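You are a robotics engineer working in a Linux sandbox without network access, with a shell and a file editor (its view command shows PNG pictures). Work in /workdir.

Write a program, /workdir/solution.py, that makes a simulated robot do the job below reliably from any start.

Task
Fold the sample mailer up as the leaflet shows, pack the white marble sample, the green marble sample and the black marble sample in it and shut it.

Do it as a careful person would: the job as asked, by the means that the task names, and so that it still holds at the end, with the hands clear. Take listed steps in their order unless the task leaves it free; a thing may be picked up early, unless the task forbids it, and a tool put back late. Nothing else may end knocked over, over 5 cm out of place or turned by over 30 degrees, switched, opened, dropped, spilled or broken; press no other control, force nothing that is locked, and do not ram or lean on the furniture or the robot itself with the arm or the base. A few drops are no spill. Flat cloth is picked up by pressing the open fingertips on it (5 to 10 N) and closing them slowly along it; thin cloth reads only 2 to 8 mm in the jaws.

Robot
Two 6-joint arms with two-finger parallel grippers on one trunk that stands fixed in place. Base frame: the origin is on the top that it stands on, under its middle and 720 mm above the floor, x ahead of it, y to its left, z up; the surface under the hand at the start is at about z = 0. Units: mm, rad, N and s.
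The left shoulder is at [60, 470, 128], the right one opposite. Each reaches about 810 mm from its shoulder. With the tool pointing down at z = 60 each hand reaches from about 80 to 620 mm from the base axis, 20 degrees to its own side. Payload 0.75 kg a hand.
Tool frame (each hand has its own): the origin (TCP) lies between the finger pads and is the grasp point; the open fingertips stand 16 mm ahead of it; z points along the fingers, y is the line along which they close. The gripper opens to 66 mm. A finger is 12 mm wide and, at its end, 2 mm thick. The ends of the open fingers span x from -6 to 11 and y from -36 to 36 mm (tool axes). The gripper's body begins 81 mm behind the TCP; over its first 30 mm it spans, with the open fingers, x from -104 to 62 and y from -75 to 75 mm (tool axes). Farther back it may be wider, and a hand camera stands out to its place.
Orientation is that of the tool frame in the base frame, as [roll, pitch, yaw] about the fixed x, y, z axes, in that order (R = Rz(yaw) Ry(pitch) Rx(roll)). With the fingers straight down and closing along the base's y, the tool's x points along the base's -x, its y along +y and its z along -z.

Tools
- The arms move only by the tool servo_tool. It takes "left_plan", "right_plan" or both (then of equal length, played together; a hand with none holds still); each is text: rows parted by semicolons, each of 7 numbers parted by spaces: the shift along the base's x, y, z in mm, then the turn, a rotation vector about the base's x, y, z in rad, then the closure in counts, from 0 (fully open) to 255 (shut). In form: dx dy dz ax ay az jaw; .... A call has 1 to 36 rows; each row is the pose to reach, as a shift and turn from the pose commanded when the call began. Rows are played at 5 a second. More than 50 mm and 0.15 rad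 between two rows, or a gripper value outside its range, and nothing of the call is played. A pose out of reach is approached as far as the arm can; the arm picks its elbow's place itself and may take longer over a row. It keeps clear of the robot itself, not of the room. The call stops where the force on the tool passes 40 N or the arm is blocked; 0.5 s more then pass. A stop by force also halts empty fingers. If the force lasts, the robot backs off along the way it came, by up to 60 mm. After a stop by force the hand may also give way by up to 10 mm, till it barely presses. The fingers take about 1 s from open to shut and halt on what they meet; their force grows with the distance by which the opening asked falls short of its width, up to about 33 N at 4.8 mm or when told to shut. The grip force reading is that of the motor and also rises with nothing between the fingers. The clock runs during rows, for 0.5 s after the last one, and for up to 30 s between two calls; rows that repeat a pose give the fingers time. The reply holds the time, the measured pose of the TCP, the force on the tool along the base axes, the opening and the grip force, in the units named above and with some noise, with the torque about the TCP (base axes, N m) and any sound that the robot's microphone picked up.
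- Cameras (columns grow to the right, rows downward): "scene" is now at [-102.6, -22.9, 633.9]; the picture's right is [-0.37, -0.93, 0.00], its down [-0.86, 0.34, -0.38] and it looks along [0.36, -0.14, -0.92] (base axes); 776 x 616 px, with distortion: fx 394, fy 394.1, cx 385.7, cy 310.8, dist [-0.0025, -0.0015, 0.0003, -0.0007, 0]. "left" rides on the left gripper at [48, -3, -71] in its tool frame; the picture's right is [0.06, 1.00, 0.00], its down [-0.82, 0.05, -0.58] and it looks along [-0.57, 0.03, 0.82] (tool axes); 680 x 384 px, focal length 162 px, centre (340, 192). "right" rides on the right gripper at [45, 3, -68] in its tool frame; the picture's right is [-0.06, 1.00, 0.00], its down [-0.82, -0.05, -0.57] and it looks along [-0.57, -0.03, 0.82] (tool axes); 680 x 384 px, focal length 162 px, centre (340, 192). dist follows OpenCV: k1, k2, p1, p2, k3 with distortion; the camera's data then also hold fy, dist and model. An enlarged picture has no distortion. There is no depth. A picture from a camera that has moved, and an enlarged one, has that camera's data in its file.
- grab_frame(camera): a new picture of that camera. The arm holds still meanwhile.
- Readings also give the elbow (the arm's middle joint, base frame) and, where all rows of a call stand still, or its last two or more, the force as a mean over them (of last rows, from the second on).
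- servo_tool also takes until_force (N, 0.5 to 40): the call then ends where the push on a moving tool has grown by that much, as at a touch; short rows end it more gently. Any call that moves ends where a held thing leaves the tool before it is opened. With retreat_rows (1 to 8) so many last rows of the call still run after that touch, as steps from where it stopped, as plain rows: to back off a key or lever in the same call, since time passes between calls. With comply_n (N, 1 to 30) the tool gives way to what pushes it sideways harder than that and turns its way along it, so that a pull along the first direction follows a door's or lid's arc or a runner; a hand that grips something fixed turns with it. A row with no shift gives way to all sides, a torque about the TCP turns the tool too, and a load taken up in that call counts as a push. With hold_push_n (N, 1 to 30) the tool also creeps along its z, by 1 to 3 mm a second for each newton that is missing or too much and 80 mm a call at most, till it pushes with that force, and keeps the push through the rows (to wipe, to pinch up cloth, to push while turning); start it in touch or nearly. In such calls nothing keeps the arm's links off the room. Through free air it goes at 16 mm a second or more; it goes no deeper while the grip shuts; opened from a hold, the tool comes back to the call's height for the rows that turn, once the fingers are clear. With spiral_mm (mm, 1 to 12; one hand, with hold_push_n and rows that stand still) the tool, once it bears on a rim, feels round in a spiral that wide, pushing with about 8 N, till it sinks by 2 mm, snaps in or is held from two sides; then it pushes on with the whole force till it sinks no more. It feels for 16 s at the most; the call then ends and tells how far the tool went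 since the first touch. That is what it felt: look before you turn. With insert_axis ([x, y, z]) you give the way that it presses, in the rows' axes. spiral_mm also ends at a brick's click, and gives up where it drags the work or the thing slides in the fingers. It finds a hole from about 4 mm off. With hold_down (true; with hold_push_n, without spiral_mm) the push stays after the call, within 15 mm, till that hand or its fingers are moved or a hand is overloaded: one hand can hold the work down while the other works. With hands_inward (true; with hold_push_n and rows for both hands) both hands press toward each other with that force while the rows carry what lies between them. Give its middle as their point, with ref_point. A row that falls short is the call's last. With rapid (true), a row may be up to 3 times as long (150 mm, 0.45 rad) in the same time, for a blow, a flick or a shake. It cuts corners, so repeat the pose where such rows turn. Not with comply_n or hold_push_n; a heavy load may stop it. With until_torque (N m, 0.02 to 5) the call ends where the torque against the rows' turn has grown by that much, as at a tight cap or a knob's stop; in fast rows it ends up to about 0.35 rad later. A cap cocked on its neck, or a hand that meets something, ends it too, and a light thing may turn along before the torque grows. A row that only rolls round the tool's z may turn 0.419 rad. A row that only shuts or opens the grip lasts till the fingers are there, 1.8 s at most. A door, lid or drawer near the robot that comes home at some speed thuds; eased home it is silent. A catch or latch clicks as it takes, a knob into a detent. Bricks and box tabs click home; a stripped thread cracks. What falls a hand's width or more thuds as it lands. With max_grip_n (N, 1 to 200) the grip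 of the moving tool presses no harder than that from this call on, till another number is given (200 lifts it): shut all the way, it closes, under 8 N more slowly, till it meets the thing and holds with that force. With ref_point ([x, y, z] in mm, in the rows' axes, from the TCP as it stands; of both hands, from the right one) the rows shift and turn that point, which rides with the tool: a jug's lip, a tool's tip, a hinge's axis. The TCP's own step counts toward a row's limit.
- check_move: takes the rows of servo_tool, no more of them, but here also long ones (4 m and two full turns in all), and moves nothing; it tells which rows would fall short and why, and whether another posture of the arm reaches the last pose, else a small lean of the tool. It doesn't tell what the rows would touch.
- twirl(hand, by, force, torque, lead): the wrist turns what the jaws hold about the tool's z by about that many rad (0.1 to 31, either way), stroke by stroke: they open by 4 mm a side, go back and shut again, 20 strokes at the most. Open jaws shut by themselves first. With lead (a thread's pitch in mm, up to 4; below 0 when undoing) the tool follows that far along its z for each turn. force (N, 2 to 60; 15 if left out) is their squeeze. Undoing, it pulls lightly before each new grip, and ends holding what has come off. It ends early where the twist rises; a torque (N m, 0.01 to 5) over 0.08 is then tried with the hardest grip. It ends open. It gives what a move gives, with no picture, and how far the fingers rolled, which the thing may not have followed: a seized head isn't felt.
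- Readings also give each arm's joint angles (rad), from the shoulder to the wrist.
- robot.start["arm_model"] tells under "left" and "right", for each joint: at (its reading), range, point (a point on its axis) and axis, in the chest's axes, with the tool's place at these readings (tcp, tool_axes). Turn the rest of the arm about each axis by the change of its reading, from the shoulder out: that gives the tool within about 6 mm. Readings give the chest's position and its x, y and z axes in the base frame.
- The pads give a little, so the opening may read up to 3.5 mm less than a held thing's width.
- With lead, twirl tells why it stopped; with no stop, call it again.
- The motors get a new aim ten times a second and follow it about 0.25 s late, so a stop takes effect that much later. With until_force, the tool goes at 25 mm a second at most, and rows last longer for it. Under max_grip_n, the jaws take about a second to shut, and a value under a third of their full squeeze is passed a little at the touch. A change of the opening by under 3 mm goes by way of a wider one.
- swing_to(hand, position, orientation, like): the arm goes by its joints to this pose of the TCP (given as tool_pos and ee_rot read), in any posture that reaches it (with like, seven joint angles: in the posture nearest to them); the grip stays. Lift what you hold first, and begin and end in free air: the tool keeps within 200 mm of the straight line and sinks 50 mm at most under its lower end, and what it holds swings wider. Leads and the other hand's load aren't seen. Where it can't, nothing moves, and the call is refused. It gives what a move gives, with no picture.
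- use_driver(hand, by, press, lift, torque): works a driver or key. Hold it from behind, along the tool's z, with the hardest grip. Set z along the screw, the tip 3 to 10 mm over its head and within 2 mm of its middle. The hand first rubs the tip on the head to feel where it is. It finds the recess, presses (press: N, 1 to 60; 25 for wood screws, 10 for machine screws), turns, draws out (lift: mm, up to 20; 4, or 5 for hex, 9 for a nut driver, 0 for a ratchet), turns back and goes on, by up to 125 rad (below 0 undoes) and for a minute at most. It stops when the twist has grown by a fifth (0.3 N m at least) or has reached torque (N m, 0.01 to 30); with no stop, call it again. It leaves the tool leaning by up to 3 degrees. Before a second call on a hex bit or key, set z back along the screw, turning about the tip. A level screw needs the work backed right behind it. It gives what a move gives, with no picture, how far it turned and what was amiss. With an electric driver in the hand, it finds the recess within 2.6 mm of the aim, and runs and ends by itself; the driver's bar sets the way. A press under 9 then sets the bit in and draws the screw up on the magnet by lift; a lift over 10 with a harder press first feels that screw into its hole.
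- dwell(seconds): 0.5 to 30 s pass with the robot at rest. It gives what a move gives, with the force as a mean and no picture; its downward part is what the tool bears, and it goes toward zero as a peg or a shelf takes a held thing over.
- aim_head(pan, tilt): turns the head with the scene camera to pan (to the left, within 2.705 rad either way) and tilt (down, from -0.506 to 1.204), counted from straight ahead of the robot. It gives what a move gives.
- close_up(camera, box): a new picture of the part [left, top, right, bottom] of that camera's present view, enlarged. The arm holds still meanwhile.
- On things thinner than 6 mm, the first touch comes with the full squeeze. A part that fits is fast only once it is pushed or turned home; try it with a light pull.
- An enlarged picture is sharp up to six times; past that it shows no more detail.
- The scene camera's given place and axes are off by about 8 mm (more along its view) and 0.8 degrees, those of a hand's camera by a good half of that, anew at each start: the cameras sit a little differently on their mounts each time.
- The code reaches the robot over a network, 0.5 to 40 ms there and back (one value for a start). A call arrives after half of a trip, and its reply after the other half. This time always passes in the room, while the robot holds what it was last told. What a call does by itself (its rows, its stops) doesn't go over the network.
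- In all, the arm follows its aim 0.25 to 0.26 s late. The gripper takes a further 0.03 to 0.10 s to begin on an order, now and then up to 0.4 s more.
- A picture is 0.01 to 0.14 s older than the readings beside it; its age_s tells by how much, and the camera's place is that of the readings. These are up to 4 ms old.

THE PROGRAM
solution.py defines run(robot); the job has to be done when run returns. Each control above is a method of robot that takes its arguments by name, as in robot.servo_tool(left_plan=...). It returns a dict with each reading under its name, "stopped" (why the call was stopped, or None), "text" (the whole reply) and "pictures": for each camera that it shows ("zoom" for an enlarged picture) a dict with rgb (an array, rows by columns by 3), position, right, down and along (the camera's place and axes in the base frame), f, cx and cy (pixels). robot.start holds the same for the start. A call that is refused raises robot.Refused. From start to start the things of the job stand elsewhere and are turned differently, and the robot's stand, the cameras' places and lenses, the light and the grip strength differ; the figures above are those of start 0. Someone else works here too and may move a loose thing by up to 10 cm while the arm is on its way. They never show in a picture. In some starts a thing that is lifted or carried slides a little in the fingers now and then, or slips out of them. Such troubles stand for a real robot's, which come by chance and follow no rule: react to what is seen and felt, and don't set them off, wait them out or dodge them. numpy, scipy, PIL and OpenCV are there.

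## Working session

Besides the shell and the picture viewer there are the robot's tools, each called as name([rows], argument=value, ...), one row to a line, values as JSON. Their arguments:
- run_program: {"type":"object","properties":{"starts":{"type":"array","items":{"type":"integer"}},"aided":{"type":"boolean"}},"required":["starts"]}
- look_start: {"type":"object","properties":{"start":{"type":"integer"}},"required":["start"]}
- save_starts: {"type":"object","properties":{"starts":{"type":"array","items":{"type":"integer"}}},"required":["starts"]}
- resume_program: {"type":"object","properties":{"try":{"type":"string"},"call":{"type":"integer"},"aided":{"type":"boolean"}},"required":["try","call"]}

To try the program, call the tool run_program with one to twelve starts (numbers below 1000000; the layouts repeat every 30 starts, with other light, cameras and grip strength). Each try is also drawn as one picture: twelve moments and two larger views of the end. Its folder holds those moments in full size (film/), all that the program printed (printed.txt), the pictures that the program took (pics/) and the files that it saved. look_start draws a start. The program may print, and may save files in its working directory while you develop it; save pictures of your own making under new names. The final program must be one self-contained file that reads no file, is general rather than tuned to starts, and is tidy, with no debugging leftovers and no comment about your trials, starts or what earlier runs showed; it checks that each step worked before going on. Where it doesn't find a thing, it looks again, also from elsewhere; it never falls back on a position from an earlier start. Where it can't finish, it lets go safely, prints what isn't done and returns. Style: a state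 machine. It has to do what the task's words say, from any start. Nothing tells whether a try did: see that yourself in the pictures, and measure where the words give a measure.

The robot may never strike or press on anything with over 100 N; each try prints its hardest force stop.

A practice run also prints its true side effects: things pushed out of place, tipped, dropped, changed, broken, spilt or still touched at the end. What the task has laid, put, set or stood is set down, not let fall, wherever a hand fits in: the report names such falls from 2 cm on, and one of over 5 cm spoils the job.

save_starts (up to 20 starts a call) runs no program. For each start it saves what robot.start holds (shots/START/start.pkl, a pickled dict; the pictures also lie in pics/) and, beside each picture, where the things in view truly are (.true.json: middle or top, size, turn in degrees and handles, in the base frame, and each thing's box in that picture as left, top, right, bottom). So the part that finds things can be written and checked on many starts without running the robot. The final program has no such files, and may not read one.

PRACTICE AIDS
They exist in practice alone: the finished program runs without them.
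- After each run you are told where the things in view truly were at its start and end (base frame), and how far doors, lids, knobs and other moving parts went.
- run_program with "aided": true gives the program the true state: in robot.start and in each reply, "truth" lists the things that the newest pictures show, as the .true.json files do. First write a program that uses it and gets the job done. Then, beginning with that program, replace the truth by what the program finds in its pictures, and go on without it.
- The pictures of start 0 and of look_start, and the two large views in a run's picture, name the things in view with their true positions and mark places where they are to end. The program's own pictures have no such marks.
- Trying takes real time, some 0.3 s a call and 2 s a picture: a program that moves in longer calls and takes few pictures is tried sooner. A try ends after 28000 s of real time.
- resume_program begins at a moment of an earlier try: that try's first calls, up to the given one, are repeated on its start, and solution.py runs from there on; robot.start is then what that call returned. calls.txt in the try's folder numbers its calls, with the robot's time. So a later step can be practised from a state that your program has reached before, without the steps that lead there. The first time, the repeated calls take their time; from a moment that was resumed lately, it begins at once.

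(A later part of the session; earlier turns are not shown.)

View /workdir/view/a.png

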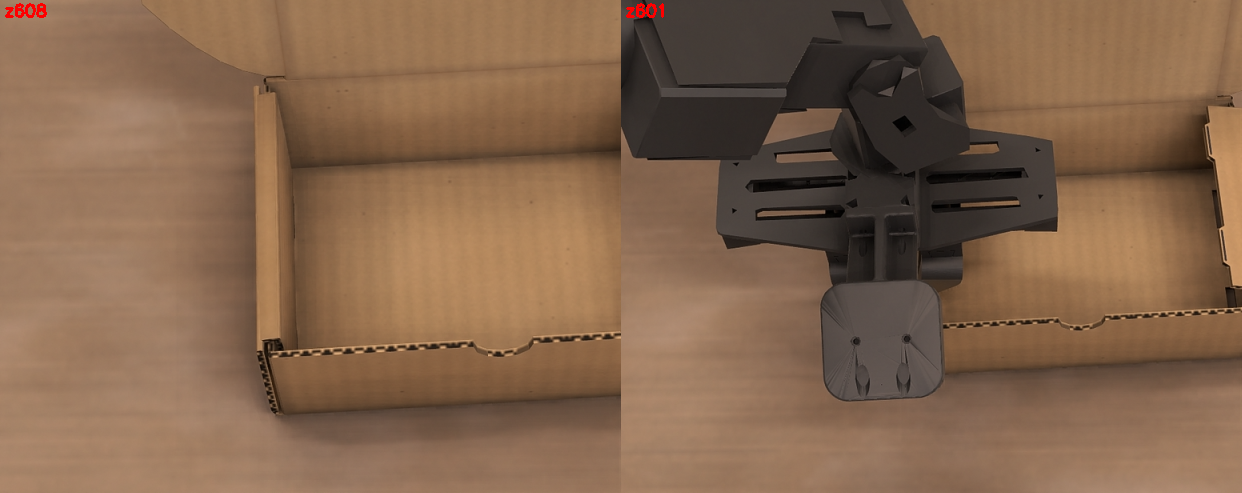

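```bash
cd /workdir; ls; ls dev; cat dev/a_base.py
```

```text
dev
pics
runs
shots
solution.py
start0
view
014_start18.pkl
014_start28.pkl
D
L
a_base.py
b_vision.py
c_model.py
cal1.py
cal2.py
dbg.py
dry.py
e1.py
e10.py
e11.py
e12.py
e13.py
e14.py
e15.py
e16.py
e17.py
e18.py
e2.py
e3.py
e4.py
e5.py
e6.py
e7.py
e8.py
e9.py
fr.py
geo.py
kin.py
kp.py
kp2.py
kp3.py
lib0.py
lib1.py
mk.sh
mont.py
rect.py
vis0.py
x_fold.py
x_prep.py
"""Fold the sample mailer, pack the three marble samples in it and shut it.

Units are mm, N and, unless a name says otherwise, degrees. The mailer's frame has its origin under the
middle of the base panel, with u toward the lid, v to the left and z up.
"""
import cv2
import numpy as np
from scipy.spatial.transform import Rotation

HANDS = ('left', 'right')
SIDE = {'left': 1, 'right': -1}
OTHER = {'left': 'right', 'right': 'left'}
DOWN = np.diag([-1., 1., -1.])
OPEN, SHUT = 66., 0.
TIP_AHEAD, WRIST_BEHIND = 16., 216.
SLIDING_FRICTION = .55


class Failed(Exception):
    """A step did not work."""


# ---------------------------------------------------------------- geometry

def vec(*values):
    return np.array(values, float)


def turn(rotvec):
    return cv2.Rodrigues(np.asarray(rotvec, float))[0]


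def turn_of(matrix):
    return Rotation.from_matrix(matrix).as_rotvec()


def rot_x(angle):
    return turn([np.radians(angle), 0, 0])


def rot_y(angle):
    return turn([0, np.radians(angle), 0])


def rot_z(angle):
    return turn([0, 0, np.radians(angle)])


def cos(angle):
    return np.cos(np.radians(angle))


def sin(angle):
    return np.sin(np.radians(angle))


def wrap(angle, period=360):
    return (angle + period / 2) % period - period / 2


def norm(vector):
    return float(np.linalg.norm(vector))


def leaning(lean, toward, roll=0):
    """Tool axes whose fingers point down and, by `lean`, toward the heading `toward`.

    With no roll the fingers close in the plane of the lean.
    """
    return rot_z(toward) @ rot_y(-lean) @ rot_z(roll + 90) @ DOWN


class Frame:
    """A place on the table."""

    def __init__(self, x=0., y=0., yaw=0.):
        self.x, self.y, self.yaw = x, y, yaw
        self.origin, self.axes = vec(x, y, 0), rot_z(yaw)

    def world(self, points):
        return np.asarray(points, float) @ self.axes.T + self.origin

    def local(self, points):
        return (np.asarray(points, float) - self.origin) @ self.axes

    def moved(self, step):
        return Frame(self.x + step[0], self.y + step[1], self.yaw + step[2])


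# ---------------------------------------------------------------- arms

class Pose:
    """Where the point between the fingertips is to be, the opening, and the force it is to put forth."""

    def __init__(self, at=None, axes=None, gap=None, push=(0, 0, 0)):
        self.at = None if at is None else np.array(at, float)
        self.axes, self.gap, self.push = axes, gap, np.array(push, float)

    def after(self, last, frame):
        return Pose(last.at if self.at is None else frame.world(self.at),
                    last.axes if self.axes is None else frame.axes @ self.axes,
                    last.gap if self.gap is None else self.gap, frame.axes @ self.push)

    def toward(self, goal, share):
        return Pose(self.at + share * (goal.at - self.at),
                    turn(share * turn_of(goal.axes @ self.axes.T)) @ self.axes,
                    self.gap + share * (goal.gap - self.gap), self.push + share * (goal.push - self.push))


class Arm:
    """An arm's kinematics, its calibration and what it was last told."""
    JOINTS = [0, 1, 3, 4, 5, 6]
    STIFFNESS = vec(72, 200, 130, 40, 110, 10)

    def __init__(self, hand, start):
        model, chest = start['arm_model'][hand], vec(0, 0, 128)
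        self.hand = hand
        self.zero = np.array(model['at'])[self.JOINTS]
        self.range = np.array(model['range'])[self.JOINTS]
        self.points = np.array(model['point'])[self.JOINTS] + chest
        self.shafts = np.array(model['axis'])[self.JOINTS]
        self.shafts /= np.linalg.norm(self.shafts, axis=1)[:, None]
        self.tcp = np.array(model['tcp']) + chest
        self.tool = Rotation.from_matrix(np.array(model['tool_axes']).T).as_matrix()
        self.joint_error, self.shift, self.mount = np.zeros(6), np.zeros(3), np.zeros(6)
        self.heading = np.zeros(6)
        self.read(start)
        self.rebase(self.gap)

    def read(self, reply):
        key = self.hand + '_'
        self.read_at = vec(*reply[key + 'tool_pos'])
        self.read_axes = Rotation.from_euler('xyz', reply[key + 'ee_rot']).as_matrix()
        self.joints = np.array(reply[key + 'joint angles'])[self.JOINTS]
        self.force = vec(*reply[key + 'contact_force'])
        self.gap = reply[key + 'finger_gap']
        self.correct()

    def correct(self):
        """Work out where the fingertips truly are."""
        at, axes, _ = self.forward(self.joints)
        true_at, true_axes, _ = self.forward(self.joints + self.joint_error)
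        self.axes = true_axes @ axes.T @ self.read_axes
        self.at = self.read_at + true_at - at + self.shift + TIP_AHEAD * self.axes[:, 2]

    def rebase(self, gap):
        """Take the measured pose as the commanded one, as the robot does after a stop."""
        self.told = self.read_at, self.read_axes
        self.goal = Pose(self.at, self.axes, gap)
        self.bias = np.zeros(6)
        self.unsure = True

    def forward(self, joints):
        axes, offset, points, shafts = np.eye(3), np.zeros(3), [], []
        for point, shaft, angle in zip(self.points, self.shafts, joints - self.zero):
            points.append(axes @ point + offset)
            shafts.append(axes @ shaft)
            step = turn(shaft * angle)
            offset = axes @ (point - step @ point) + offset
            axes = axes @ step
        at, shafts = axes @ self.tcp + offset, np.array(shafts)
        return at, axes @ self.tool, np.vstack([np.cross(shafts, at - np.array(points)).T, shafts.T])

    def inverse(self, at, axes, joints):
        joints = np.array(joints)
        for _ in range(40):
            now, now_axes, jacobian = self.forward(joints)
            miss = np.r_[at - now, 200 * cv2.Rodrigues(axes @ now_axes.T)[0].ravel()]
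            jacobian[3:] *= 200
            step = np.linalg.solve(jacobian.T @ jacobian + 10 * np.eye(6), jacobian.T @ miss)
            size = np.abs(step).max()
            joints += step * min(1, .3 / max(size, 1e-9))
            if size < 2e-5:
                break
        return joints

    def joints_for(self, pose, near):
        """The joint readings at which the fingertips are truly at the pose."""
        at = pose.at - TIP_AHEAD * pose.axes[:, 2] - self.shift
        return self.inverse(at, pose.axes, near + self.joint_error) - self.joint_error

    def lag(self, joints, heading, push):
        """How far the joints stay behind their aim from weight, friction and a push at the tips."""
        _, axes, jacobian = self.forward(joints)
        lever = -(jacobian[2] + np.cross(jacobian[3:].T, -130 * axes[:, 2])[:, 2])
        rising = vec(-4, .024 * lever[1] - 5.2, 2, .1 * lever[3] - 4, .1 * lever[4] - 2.6, -5)
        falling = vec(4, .086 * lever[1] - 6.9, .029 * lever[2] + 8.8, .1 * lever[3] + 4, .1 * lever[4] + 3, 5)
        torque = jacobian[:3].T @ push + jacobian[3:].T @ np.cross(TIP_AHEAD * axes[:, 2], push)
        return ((rising + falling + heading * (rising - falling)) / 2 - torque / self.STIFFNESS) * 1e-3

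    def aims(self, poses):
        """The poses to command so that the fingertips pass through the given ones."""
        joints = rest = self.inverse(self.read_at, self.read_axes, self.joints)
        aims = []
        for pose in poses:
            joints = self.joints_for(pose, joints)
            moving = np.abs(joints - rest) > .0012
            self.heading = np.where(moving, np.sign(joints - rest), self.heading)
            rest = np.where(moving, joints, rest)
            aims.append(self.forward(joints - self.lag(joints, self.heading, pose.push) + self.bias)[:2])
        return aims

    def posture(self, pose):
        """The joint readings for a pose, with the wrist bent down and no joint wound past half a turn."""
        reach = pose.at - WRIST_BEHIND * pose.axes[:, 2] - self.points[0]
        joints = vec(np.arctan2(reach[1], reach[0]), 0, 1.5, 0, 1.5, 0)
        now = self.forward(joints)[1]
        for share in (.34, .67, 1):
            axes = turn(share * turn_of(pose.axes @ now.T)) @ now
            joints = self.joints_for(Pose(pose.at + WRIST_BEHIND * (axes - pose.axes)[:, 2], axes), joints)
        if wrap(joints[4], 2 * np.pi) < 0:
            joints[3:] = joints[3] + np.pi, -joints[4], joints[5] + np.pi
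        return wrap(joints, 2 * np.pi)

    def miss(self):
        """How far each joint is from its goal."""
        now = self.inverse(self.read_at, self.read_axes, self.joints)
        return self.joints_for(self.goal, now) - now

    def reckon_told(self):
        """In free air, recover the commanded pose from the measured one."""
        now = self.inverse(self.read_at, self.read_axes, self.joints)
        self.told = self.forward(now - self.lag(now, self.heading, np.zeros(3)))[:2]
        self.unsure = False


class Body:
    """The robot's two arms, moved in the calibrated frame."""
    MAX_ROWS = 28

    def __init__(self, robot):
        self.robot = robot
        self.arms = {hand: Arm(hand, robot.start) for hand in HANDS}
        self.heard = ''

    def call(self, control, **arguments):
        reply = getattr(self.robot, control)(**arguments)
        if 'left_tool_pos' in reply:
            for arm in self.arms.values():
                arm.read(reply)
        self.heard += ' '.join(line for line in reply['text'].split('\n') if 'sound' in line.lower())
        return reply

    def swing(self, hand, at, axes):
        """Go by the joints through free air; this also fixes the commanded pose."""
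        arm = self.arms[hand]
        pose = Pose(at, axes, arm.goal.gap)
        tcp = pose.at - TIP_AHEAD * axes[:, 2]
        reply = self.call('swing_to', hand=hand, position=list(tcp),
                          orientation=list(Rotation.from_matrix(axes).as_euler('xyz')))
        arm.rebase(pose.gap)
        if not reply['stopped']:
            arm.told, arm.goal, arm.unsure = (tcp, axes), pose, False

    def move(self, frame=Frame(), step=35, turn_step=5.5, linger=0, options=None, **paths):
        """Take one hand or both through poses given in the frame. False if the robot stopped on the way."""
        paths = {hand: path if isinstance(path, list) else [path] for hand, path in paths.items()}
        rows = {hand: [] for hand in paths}
        last = {hand: self.arms[hand].goal for hand in paths}
        for poses in zip(*paths.values()):
            goals = {hand: pose.after(last[hand], frame) for hand, pose in zip(paths, poses)}
            count = max(max(norm(goal.at - last[hand].at) / step,
                            np.degrees(norm(turn_of(goal.axes @ last[hand].axes.T))) / turn_step,
                            norm(goal.push - last[hand].push) / 5) for hand, goal in goals.items())
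            count = max(1, int(np.ceil(count - 1e-6)))
            for hand, goal in goals.items():
                rows[hand] += [last[hand].toward(goal, (k + 1) / count) for k in range(count)]
            last = goals
        rows = {hand: poses + [poses[-1]] * linger for hand, poses in rows.items()}
        total = len(next(iter(rows.values())))
        return all(self.play({hand: poses[k:k + self.MAX_ROWS] for hand, poses in rows.items()}, options or {})
                   for k in range(0, total, self.MAX_ROWS))

    def play(self, rows, options):
        aims = {hand: [self.arms[hand].told] + self.arms[hand].aims(poses) for hand, poses in rows.items()}
        plans = {hand + '_plan': [] for hand in rows}
        for k in range(len(next(iter(rows.values())))):
            steps = {hand: (aim[k + 1][0] - aim[k][0], turn_of(aim[k + 1][1] @ aim[k][1].T)) for hand, aim in aims.items()}
            parts = 1 + int(max(max(norm(shift) / 48, norm(twist) / .14) for shift, twist in steps.values()))
            for hand, (shift, twist) in steps.items():
                (at, axes), (from_at, from_axes) = aims[hand][0], aims[hand][k]
                for share in np.arange(1, parts + 1) / parts:
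                    row = *(from_at + share * shift - at), *turn_of(turn(share * twist) @ from_axes @ axes.T)
                    plans[hand + '_plan'].append(' '.join('%.4f' % x for x in row)
                                                 + ' %d' % round(255 * np.clip(1 - rows[hand][k].gap / OPEN, 0, 1)))
        reply = self.call('servo_tool', **{key: '; '.join(plan) for key, plan in plans.items()}, **options)
        done = not reply['stopped'] and 'out of reach' not in reply['text']
        for hand, poses in rows.items():
            arm = self.arms[hand]
            if done:
                arm.told, arm.goal = aims[hand][-1], poses[-1]
            else:
                arm.rebase(poses[-1].gap if abs(poses[-1].gap - arm.goal.gap) < 1 else arm.gap)
        return done

    def route(self, hand, frame, pose, height):
        """The way to a pose over the given height, with the wrist's joints turning evenly."""
        arm = self.arms[hand]
        goal = pose.after(arm.goal, frame)
        ends = [Pose((*end.at[:2], max(end.at[2], height)), end.axes) for end in (arm.goal, goal)]
        first, last = arm.joints_for(ends[0], arm.joints), arm.posture(ends[1])
        way = [Pose(ends[0].at)]
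        for share in np.linspace(0, 1, 7)[1:]:
            axes = arm.forward(first + share * (last - first) + arm.joint_error)[1]
            way.append(Pose(ends[0].at + share * (ends[1].at - ends[0].at), axes, goal.gap))
        return way + [Pose(goal.at, goal.axes)]

    def travel(self, frame=Frame(), height=0, **poses):
        """Take one hand or both through free air to poses given in the frame."""
        done = self.move(step=45, turn_step=7, **{hand: self.route(hand, frame, pose, height) for hand, pose in poses.items()})
        self.settle(*poses)
        return done

    def bear(self, force, **places):
        """Slide to places on the table while pressing down, at whatever height the fingertips have met it."""
        paths = {}
        for hand, place in places.items():
            arm = self.arms[hand]
            way = vec(*(place - arm.goal.at)[:2], 0)
            push = force * (SLIDING_FRICTION * way / max(norm(way), 3) - vec(0, 0, 1))
            paths[hand] = [Pose(vec(*arm.goal.at[:2], arm.at[2]) + share * way, push=push) for share in (.2, 1)]
        return self.move(step=12, **paths)

    def touch_down(self, *hands, force=8.):
        """Sink until the fingertips bear on something. False if they meet nothing within 30 mm."""
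        arms = [self.arms[hand] for hand in hands]
        tops = [arm.at[2] for arm in arms]
        while all(top - arm.at[2] < 30 for top, arm in zip(tops, arms)):
            before = [arm.at[2] for arm in arms]
            self.move(**{arm.hand: Pose((*arm.goal.at[:2], arm.at[2] - 1), push=(0, 0, -force)) for arm in arms})
            if all(height - arm.at[2] < .4 and arm.force[2] > 3 for height, arm in zip(before, arms)):
                return True
            for height, arm in zip(before, arms):
                if height - arm.at[2] < .4 and arm.force[2] <= 3:
                    arm.bias += arm.miss()
        return False

    def settle(self, *hands, within=1.2):
        """In free air, take out what the joints' friction has left of the way."""
        for attempt in range(3):
            off = [hand for hand in hands if norm(self.arms[hand].at - self.arms[hand].goal.at) > within]
            for hand in hands:
                arm = self.arms[hand]
                if arm.unsure or (hand in off and norm(arm.at - arm.goal.at) > 4):
                    arm.reckon_told()
                    arm.bias = np.zeros(6)
                elif hand in off and attempt:
                    arm.bias += .7 * arm.miss()
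            if not off:
                break
            self.move(**{hand: Pose() for hand in off})
        for hand in hands:
            self.arms[hand].bias = np.zeros(6)

    def picture(self, camera):
        return self.call('grab_frame', camera=camera)['pictures'][camera]
```

```bash
cd /workdir; cat dev/b_vision.py dev/c_model.py
```

```text
# ---------------------------------------------------------------- the mailer's shape

CARD = 3.
WALL_U, WALL_V, LID_U, TUCK_U = 56.6, 88.3, 114.6, 224.2
EAR_V, WING_V, TOP_V, INNER_V, EDGE_V, FRONT_U = 85., 77., 146.3, 153.3, 210.5, -114.8
EAR = [(112.3, 85.8), (110.4, 113.4), (96.7, 138.4), (63.5, 138.4), (59.6, 134.3), (59.6, 85.8)]
WING = [(217.3, 77.8), (200.3, 126.6), (163.7, 126.6), (148, 117), (138, 109.5), (129, 101.5), (122.5, 93),
        (118.5, 85), (117, 77.8)]
TUCK = [(275.3, 50.5), (273.5, 58.8), (268.8, 66), (261, 71), (252.5, 72.7), (TUCK_U, 72.7)]
INNER = [(53.5, INNER_V), (50.3, EDGE_V), (40.7, EDGE_V), (39, 213.3), (20.5, 213.3), (18.8, EDGE_V)]
FRONT = [(FRONT_U, 85.8), (FRONT_U, 10.8), (-109.5, 9.3), (-105.6, 5.4)]


def mirror_u(points):
    return [(-u, v) for u, v in points[::-1]]


def mirror_v(points):
    return [(u, -v) for u, v in points[::-1]]


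def both_v(points):
    return points + mirror_v(points)


SIDE_FLAP = [(WALL_U, WALL_V), (58, 95), (58, 147.8), (53.8, 147.8)] + INNER
OUTLINE = np.array(both_v(TUCK + [(TUCK_U, 77.8)] + WING + [(LID_U, 77.8), (LID_U, 85.8)] + EAR + SIDE_FLAP
                          + mirror_u(SIDE_FLAP) + mirror_u(EAR) + FRONT))
SLOTS = [np.array([(a, c), (a, d), (b, d), (b, c)]) for a, b in ((17.8, 41.7), (-41.7, -17.8))
         for c, d in ((80, 84.7), (-84.7, -80))]


def rim(polygon, spacing, shortest=9., outward=1):
    """Points along a polygon's sides, with the sides' outward normals."""
    polygon = np.asarray(polygon, float)
    following = np.roll(polygon, -1, 0)
    sense = outward * np.sign(np.sum(polygon[:, 0] * following[:, 1] - polygon[:, 1] * following[:, 0]))
    points, normals = [], []
    for a, b in zip(polygon, following):
        length = norm(b - a)
        if length >= shortest:
            along, count = (b - a) / length, max(1, int((length - 3) / spacing))
            points += [a + along * (1.5 + (k + .5) / count * (length - 3)) for k in range(count)]
            normals += [sense * vec(along[1], -along[0])] * count
    return np.array(points), np.array(normals)


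def flat_edges():
    """Points and normals of the edges at which the flat blank shows against the table."""
    points, normals = rim(OUTLINE, 4)
    seen = (np.abs(np.abs(points[:, 0]) - 58.8) > 2) | (np.abs(points[:, 1]) > 140)
    parts = [(points[seen], normals[seen])] + [rim(slot, 4, 4, -1) for slot in SLOTS]
    points, normals = (np.vstack(part) for part in zip(*parts))
    return np.c_[points, np.full(len(points), CARD)], np.c_[normals, np.zeros(len(points))]


FLAT_EDGES = flat_edges()


# ---------------------------------------------------------------- pictures

class View:
    """A picture with the lens and the place of its camera."""

    def __init__(self, picture, at=None, axes=None):
        self.picture, self.rgb = picture, picture['rgb']
        self.at = vec(*picture['position']) if at is None else at
        if axes is None:
            axes = Rotation.from_matrix(np.array([picture['right'], picture['down'], picture['along']]).T).as_matrix()
        self.axes = axes
        self.focal = vec(picture['f'], picture.get('fy', picture['f']))
        self.centre = vec(picture['cx'], picture['cy'])

    def pixels(self, points):
        seen = (np.asarray(points, float) - self.at) @ self.axes
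        flat = seen[..., :2] / np.maximum(seen[..., 2:], 1e-3)
        if self.picture.get('dist') is not None:
            k1, k2, p1, p2, k3 = self.picture['dist']
            a, b, r = flat[..., :1], flat[..., 1:], np.minimum((flat ** 2).sum(-1, keepdims=True), 2.5)
            flat = flat * (1 + k1 * r + k2 * r ** 2 + k3 * r ** 3) + np.concatenate(
                [2 * p1 * a * b + p2 * (r + 2 * a * a), p1 * (r + 2 * b * b) + 2 * p2 * a * b], -1)
        return flat * self.focal + self.centre

    def inside(self, pixels, margin=3):
        return ((pixels > margin) & (pixels < vec(*self.rgb.shape[1::-1]) - margin)).all(-1)

    def moved(self, step):
        """The same picture from a camera shifted (mm) and turned (mrad) by the step."""
        return View(self.picture, self.at + step[:3], turn(step[3:] * 1e-3) @ self.axes)

    def carried(self, old, new):
        """The same picture from a camera that stands to the new frame as this one does to the old."""
        return View(self.picture, new.world(old.local(self.at)), new.axes @ old.axes.T @ self.axes)


def sample(image, pixels):
    """The image's values at the pixels."""
    pixels = np.asarray(pixels, np.float32)
    grid = pixels.reshape(-1, pixels.shape[-2], 2) - .5
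    values = cv2.remap(image, grid[..., 0], grid[..., 1], cv2.INTER_LINEAR, borderMode=cv2.BORDER_REPLICATE)
    return values.reshape(pixels.shape[:-1] + image.shape[2:])


def cardness(rgb):
    """High on the card, lower on the wooden table."""
    colours = rgb.astype(np.float32)
    return cv2.GaussianBlur(1.3 * colours[..., 1] - colours[..., 2], (0, 0), .7)


def edge_normals(view, points, normals, tangents):
    """Where edge points lie in the picture, with the edges' directions and outward normals there."""
    pixels = view.pixels(points)
    along = view.pixels(points + .5 * tangents) - pixels
    along /= np.linalg.norm(along, axis=1)[:, None] + 1e-9
    across = np.c_[along[:, 1], -along[:, 0]]
    across *= np.sign(((view.pixels(points + .5 * normals) - pixels) * across).sum(1) + 1e-12)[:, None]
    return pixels, along, across


def peaks(response, offsets, reach):
    """For each row, the offset and the height of the strongest response near the middle."""
    best = np.clip((response * np.exp(-.5 * (offsets / (.9 * reach)) ** 2)).argmax(1), 1, len(offsets) - 2)
    before, top, after = (response[np.arange(len(best)), best + k] for k in (-1, 0, 1))
    fine = np.clip(.5 * (before - after) / np.minimum(before - 2 * top + after, -1e-6), -1, 1)
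    return offsets[best] + .5 * fine, top


def place_camera(view, blank, reaches=(22, 12, 6, 3, 2, 2)):
    """Fit a camera's place to the flat blank's edges. Returns the view and how many edge points agree."""
    points, normals = blank.world(FLAT_EDGES[0]), FLAT_EDGES[1] @ blank.axes.T
    image = cardness(view.rgb)
    bright = view.rgb.max(-1)
    hidden = cv2.dilate((bright < .42 * np.percentile(bright, 90)).astype(np.uint8), np.ones((5, 5))).astype(np.float32)
    for reach in reaches:
        pixels, along, across = edge_normals(view, points, normals, np.cross(normals, [0, 0, 1.]))
        offsets = np.arange(-reach - 1, reach + 1.01, .5)
        line = pixels[:, None] + offsets[:, None] * across[:, None]
        profile = sum(sample(image, line + k * along[:, None]) for k in (-1, 0, 1)) / 3
        offset, height = peaks(profile[:, :-4] - profile[:, 4:], offsets[2:-2], reach)
        found = pixels + offset[:, None] * across
        good = (view.inside(pixels) & ((points - view.at) @ view.axes[:, 2] > 20) & (height > 5)
                & (sample(hidden, found) < .01))
        if good.sum() < 20:
            return view, 0
        for k in range(6):
            now = view.pixels(points[good])
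            miss = ((found[good] - now) * across[good]).sum(1)
            slopes = np.stack([((view.moved(.01 * unit).pixels(points[good]) - now) * across[good]).sum(1) / .01
                               for unit in np.eye(6)], 1)
            scale = max(.35, reach / 4 * .75 ** k)
            weighted = slopes.T / (1 + (miss / scale) ** 2) ** (2 if k else 1)
            view = view.moved(np.linalg.solve(weighted @ slopes + 1e-3 * scale ** 2 * np.eye(6), weighted @ miss))
    return view, int((np.abs(miss) < .7).sum())


def level_camera(view, blank, reaches):
    """Fit height and tilt of the camera, and the blank's place, taking the camera's x, y and heading as given."""
    fitted, agree = place_camera(view, blank, reaches)
    yaw = np.degrees(turn_of(view.axes @ fitted.axes.T)[2])
    old, new = Frame(*fitted.at[:2]), Frame(*view.at[:2], yaw)
    return fitted.carried(old, new), Frame(*new.world(old.local(blank.origin))[:2], blank.yaw + yaw), agree


def hand_view(arm, picture):
    """A hand camera's picture at the camera's calibrated place."""
    given = View(picture)
    at, axes = (given.at - arm.read_at) @ arm.read_axes, arm.read_axes.T @ given.axes
    return View(picture, arm.at + arm.axes @ (at + arm.mount[:3] - vec(0, 0, TIP_AHEAD)),
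                arm.axes @ turn(arm.mount[3:]) @ axes)


def sighting(arm, given, fitted):
    """The linear equations that one located picture gives for joint errors, arm shift and camera mount."""
    at, axes, jacobian = arm.forward(arm.joints)
    jacobian[:3] += np.cross(jacobian[3:].T, given.at - at).T
    zero = np.zeros((3, 3))
    slopes = np.hstack([jacobian, np.vstack([np.eye(3), zero]), np.block([[axes, zero], [zero, axes]])])
    weights = vec(1, 1, 1, 200, 200, 200)
    return slopes * weights[:, None], np.r_[fitted.at - given.at, turn_of(fitted.axes @ given.axes.T)] * weights


def calibrate(arm, sightings):
    """Solve the sightings for the arm's errors. Returns the typical miss in mm."""
    slopes, seen = (np.concatenate(part) for part in zip(*sightings))
    spread = vec(.02, .02, .02, .03, .03, .03, 10, 10, 1.5, 3, 3, 3, .006, .006, .006)
    weights = np.ones(len(seen))
    for _ in range(6):
        weighted = slopes.T * weights
        errors = np.linalg.solve(weighted @ slopes + np.diag(.5 / spread ** 2), weighted @ seen)
        miss = seen - slopes @ errors
        weights = 1 / (1 + (miss / 1.2) ** 2)
    arm.joint_error, arm.shift, arm.mount = errors[:6], errors[6:9], errors[9:]
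    arm.correct()
    return 1.48 * float(np.median(np.abs(miss)))


# ---------------------------------------------------------------- the mailer, folded any way

def panel_table():
    """For each panel: its parent, a point of its crease, the way it points when flat, and its outline."""
    panels = {
        'base': (None, (0, 0), (1, 0), both_v([(WALL_U, WALL_V), (-WALL_U, WALL_V)])),
        'front': ('base', (-WALL_U, 0), (-1, 0), both_v([(-WALL_U, 85.8)] + FRONT)),
        'back': ('base', (WALL_U, 0), (1, 0), both_v([(LID_U, 85.8), (WALL_U, 85.8)])),
        'lid': ('back', (LID_U, 0), (1, 0), both_v([(TUCK_U, 77.8), (LID_U, 77.8)])),
        'tuck': ('lid', (TUCK_U, 0), (1, 0), both_v(TUCK))}
    for hand, side in SIDE.items():
        for name, parent, crease, outline in (
                ('front ear', 'front', EAR_V, mirror_u(EAR)), ('back ear', 'back', EAR_V, EAR),
                ('wing', 'lid', WING_V, WING),
                ('outer', 'base', WALL_V, [(58, WALL_V), (58, TOP_V), (-58, TOP_V), (-58, WALL_V)]),
                ('top', hand + ' outer', TOP_V, [(54, TOP_V), (54, INNER_V), (-54, INNER_V), (-54, TOP_V)]),
                ('inner', hand + ' top', INNER_V, INNER + mirror_u(INNER))):
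            panels[hand + ' ' + name] = parent, (0, side * crease), (0, side), [(u, side * v) for u, v in outline]
    return panels


PANELS = panel_table()
NAMES = list(PANELS)
LAYOUT_CORNER = vec(-130, -230)


def layout_map():
    """The flat blank at a pixel a millimetre, each panel marked with its number, the rest with -1."""
    labels = np.full((460, 420), -1, np.int32)
    for number, (*_, outline) in enumerate(PANELS.values()):
        cv2.fillPoly(labels, [np.round((np.array(outline) - LAYOUT_CORNER) * 8).astype(np.int32)], number, shift=3)
    return labels


LAYOUT = layout_map()


def panel_at(points):
    cells = np.clip(np.round(points[..., :2] - LAYOUT_CORNER), 0, (419, 459)).astype(int)
    return LAYOUT[cells[..., 1], cells[..., 0]]


def edge_table():
    """Points along all edges, with their outward normals, their panels and the panels beyond them."""
    parts = []
    for number, (*_, outline) in enumerate(PANELS.values()):
        points, normals = rim(outline, 4, 8)
        parts.append((points, normals, np.full(len(points), number), panel_at(points + 1.3 * normals)))
    for slot in SLOTS:
        points, normals = rim(slot, 4, 4, -1)
        parts.append((points, normals, np.zeros(len(points), int), np.full(len(points), -1)))
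    points, normals, owners, beyond = (np.concatenate(part) for part in zip(*parts))
    beyond[beyond == owners] = -1
    return np.c_[points, np.full(len(points), CARD / 2)], np.c_[normals, np.zeros(len(points))], owners, beyond


EDGE_POINTS, EDGE_NORMALS, EDGE_OWNERS, EDGE_BEYOND = edge_table()


class Mailer:
    """The mailer's place and the angles of its creases."""

    def __init__(self, frame, angles=None):
        self.frame, self.angles = frame, dict(angles or dict.fromkeys(NAMES[1:], 0.))

    def bent(self, changes):
        return Mailer(self.frame, {**self.angles, **changes})

    def placing(self):
        """For each panel the rotation and the offset that take its flat points to the table's frame."""
        placed = {'base': (self.frame.axes, self.frame.origin)}
        for name, (parent, crease, way, _) in PANELS.items():
            if parent:
                axes, offset = placed[parent]
                step, pivot = turn(np.radians(self.angles[name]) * vec(way[1], -way[0], 0)), vec(*crease, CARD / 2)
                placed[name] = axes @ step, axes @ (pivot - step @ pivot) + offset
        return tuple(np.array(part) for part in zip(*placed.values()))

    def first_hit(self, eye, points):
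        """The panel that the ray to each point meets first (-1 for none), and how far before the point."""
        axes, offsets = self.placing()
        eyes = np.einsum('pij,pi->pj', axes, eye - offsets)[:, None]
        rays = (points - eye) @ axes
        share = (CARD / 2 - eyes[..., 2]) / np.where(np.abs(rays[..., 2]) < 1e-6, 1e-6, rays[..., 2])
        hit = (panel_at(eyes + share[..., None] * rays) == np.arange(len(axes))[:, None]) & (share > 0)
        share = np.where(hit, share, np.inf)
        return np.where(hit.any(0), share.argmin(0), -1), (1 - share.min(0)) * np.linalg.norm(points - eye, axis=1)

    def edges(self, eye):
        """All edge points on the face turned to the eye, with their normals and tangents."""
        axes, offsets = (part[EDGE_OWNERS] for part in self.placing())
        points = np.einsum('nij,nj->ni', axes, EDGE_POINTS) + offsets
        normals = np.einsum('nij,nj->ni', axes, EDGE_NORMALS)
        faces = axes[:, :, 2] * np.sign(((eye - points) * axes[:, :, 2]).sum(1))[:, None]
        return points + CARD / 2 * faces, normals, np.cross(normals, faces), faces

    def in_sight(self, eye):
        """Which edge points the mailer itself does not hide, and which of them stand against the table."""
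        points, normals, _, faces = self.edges(eye)
        points = points - CARD / 2 * faces
        panel, before = self.first_hit(eye, points - 2 * normals)
        seen = (panel == EDGE_OWNERS) | (before < 1)
        panel, before = self.first_hit(eye, points + 4 * normals)
        return seen & (before < 8), panel < 0


def track_flat(view, mailer, reaches=(14, 7, 3, 2)):
    """Fit the mailer's place to the edges that lie on the table. Returns it and how many points agree."""
    image = cardness(view.rgb)
    for reach in reaches:
        points, normals, tangents, _ = mailer.edges(view.at)
        seen, alone = mailer.in_sight(view.at)
        use = seen & (alone | (np.arange(len(seen)) >= len(seen) - 48)) & (EDGE_BEYOND < 0) & (points[:, 2] < 4)
        points, normals, tangents = points[use], normals[use], tangents[use]
        pixels, along, across = edge_normals(view, points, normals, tangents)
        offsets = np.arange(-reach - 1, reach + 1.01, .5)
        line = pixels[:, None] + offsets[:, None] * across[:, None]
        profile = sum(sample(image, line + k * along[:, None]) for k in (-1, 0, 1)) / 3
        offset, height = peaks(profile[:, :-4] - profile[:, 4:], offsets[2:-2], reach)
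        good = view.inside(pixels) & (height > 5)
        found, local, frame = (pixels + offset[:, None] * across)[good], mailer.frame.local(points[good]), mailer.frame
        for k in range(6):
            now = view.pixels(frame.world(local))
            miss = ((found - now) * across[good]).sum(1)
            slopes = np.stack([((view.pixels(frame.moved(.01 * unit).world(local)) - now) * across[good]).sum(1) / .01
                               for unit in np.eye(3)], 1)
            scale = max(.5, reach / 3 * .75 ** k)
            weighted = slopes.T / (1 + (miss / scale) ** 2) ** (2 if k else 1)
            frame = frame.moved(np.linalg.solve(weighted @ slopes + 1e-3 * np.eye(3), weighted @ miss))
        mailer = Mailer(frame, mailer.angles)
    return mailer, int((np.abs(miss) < 1).sum())
```

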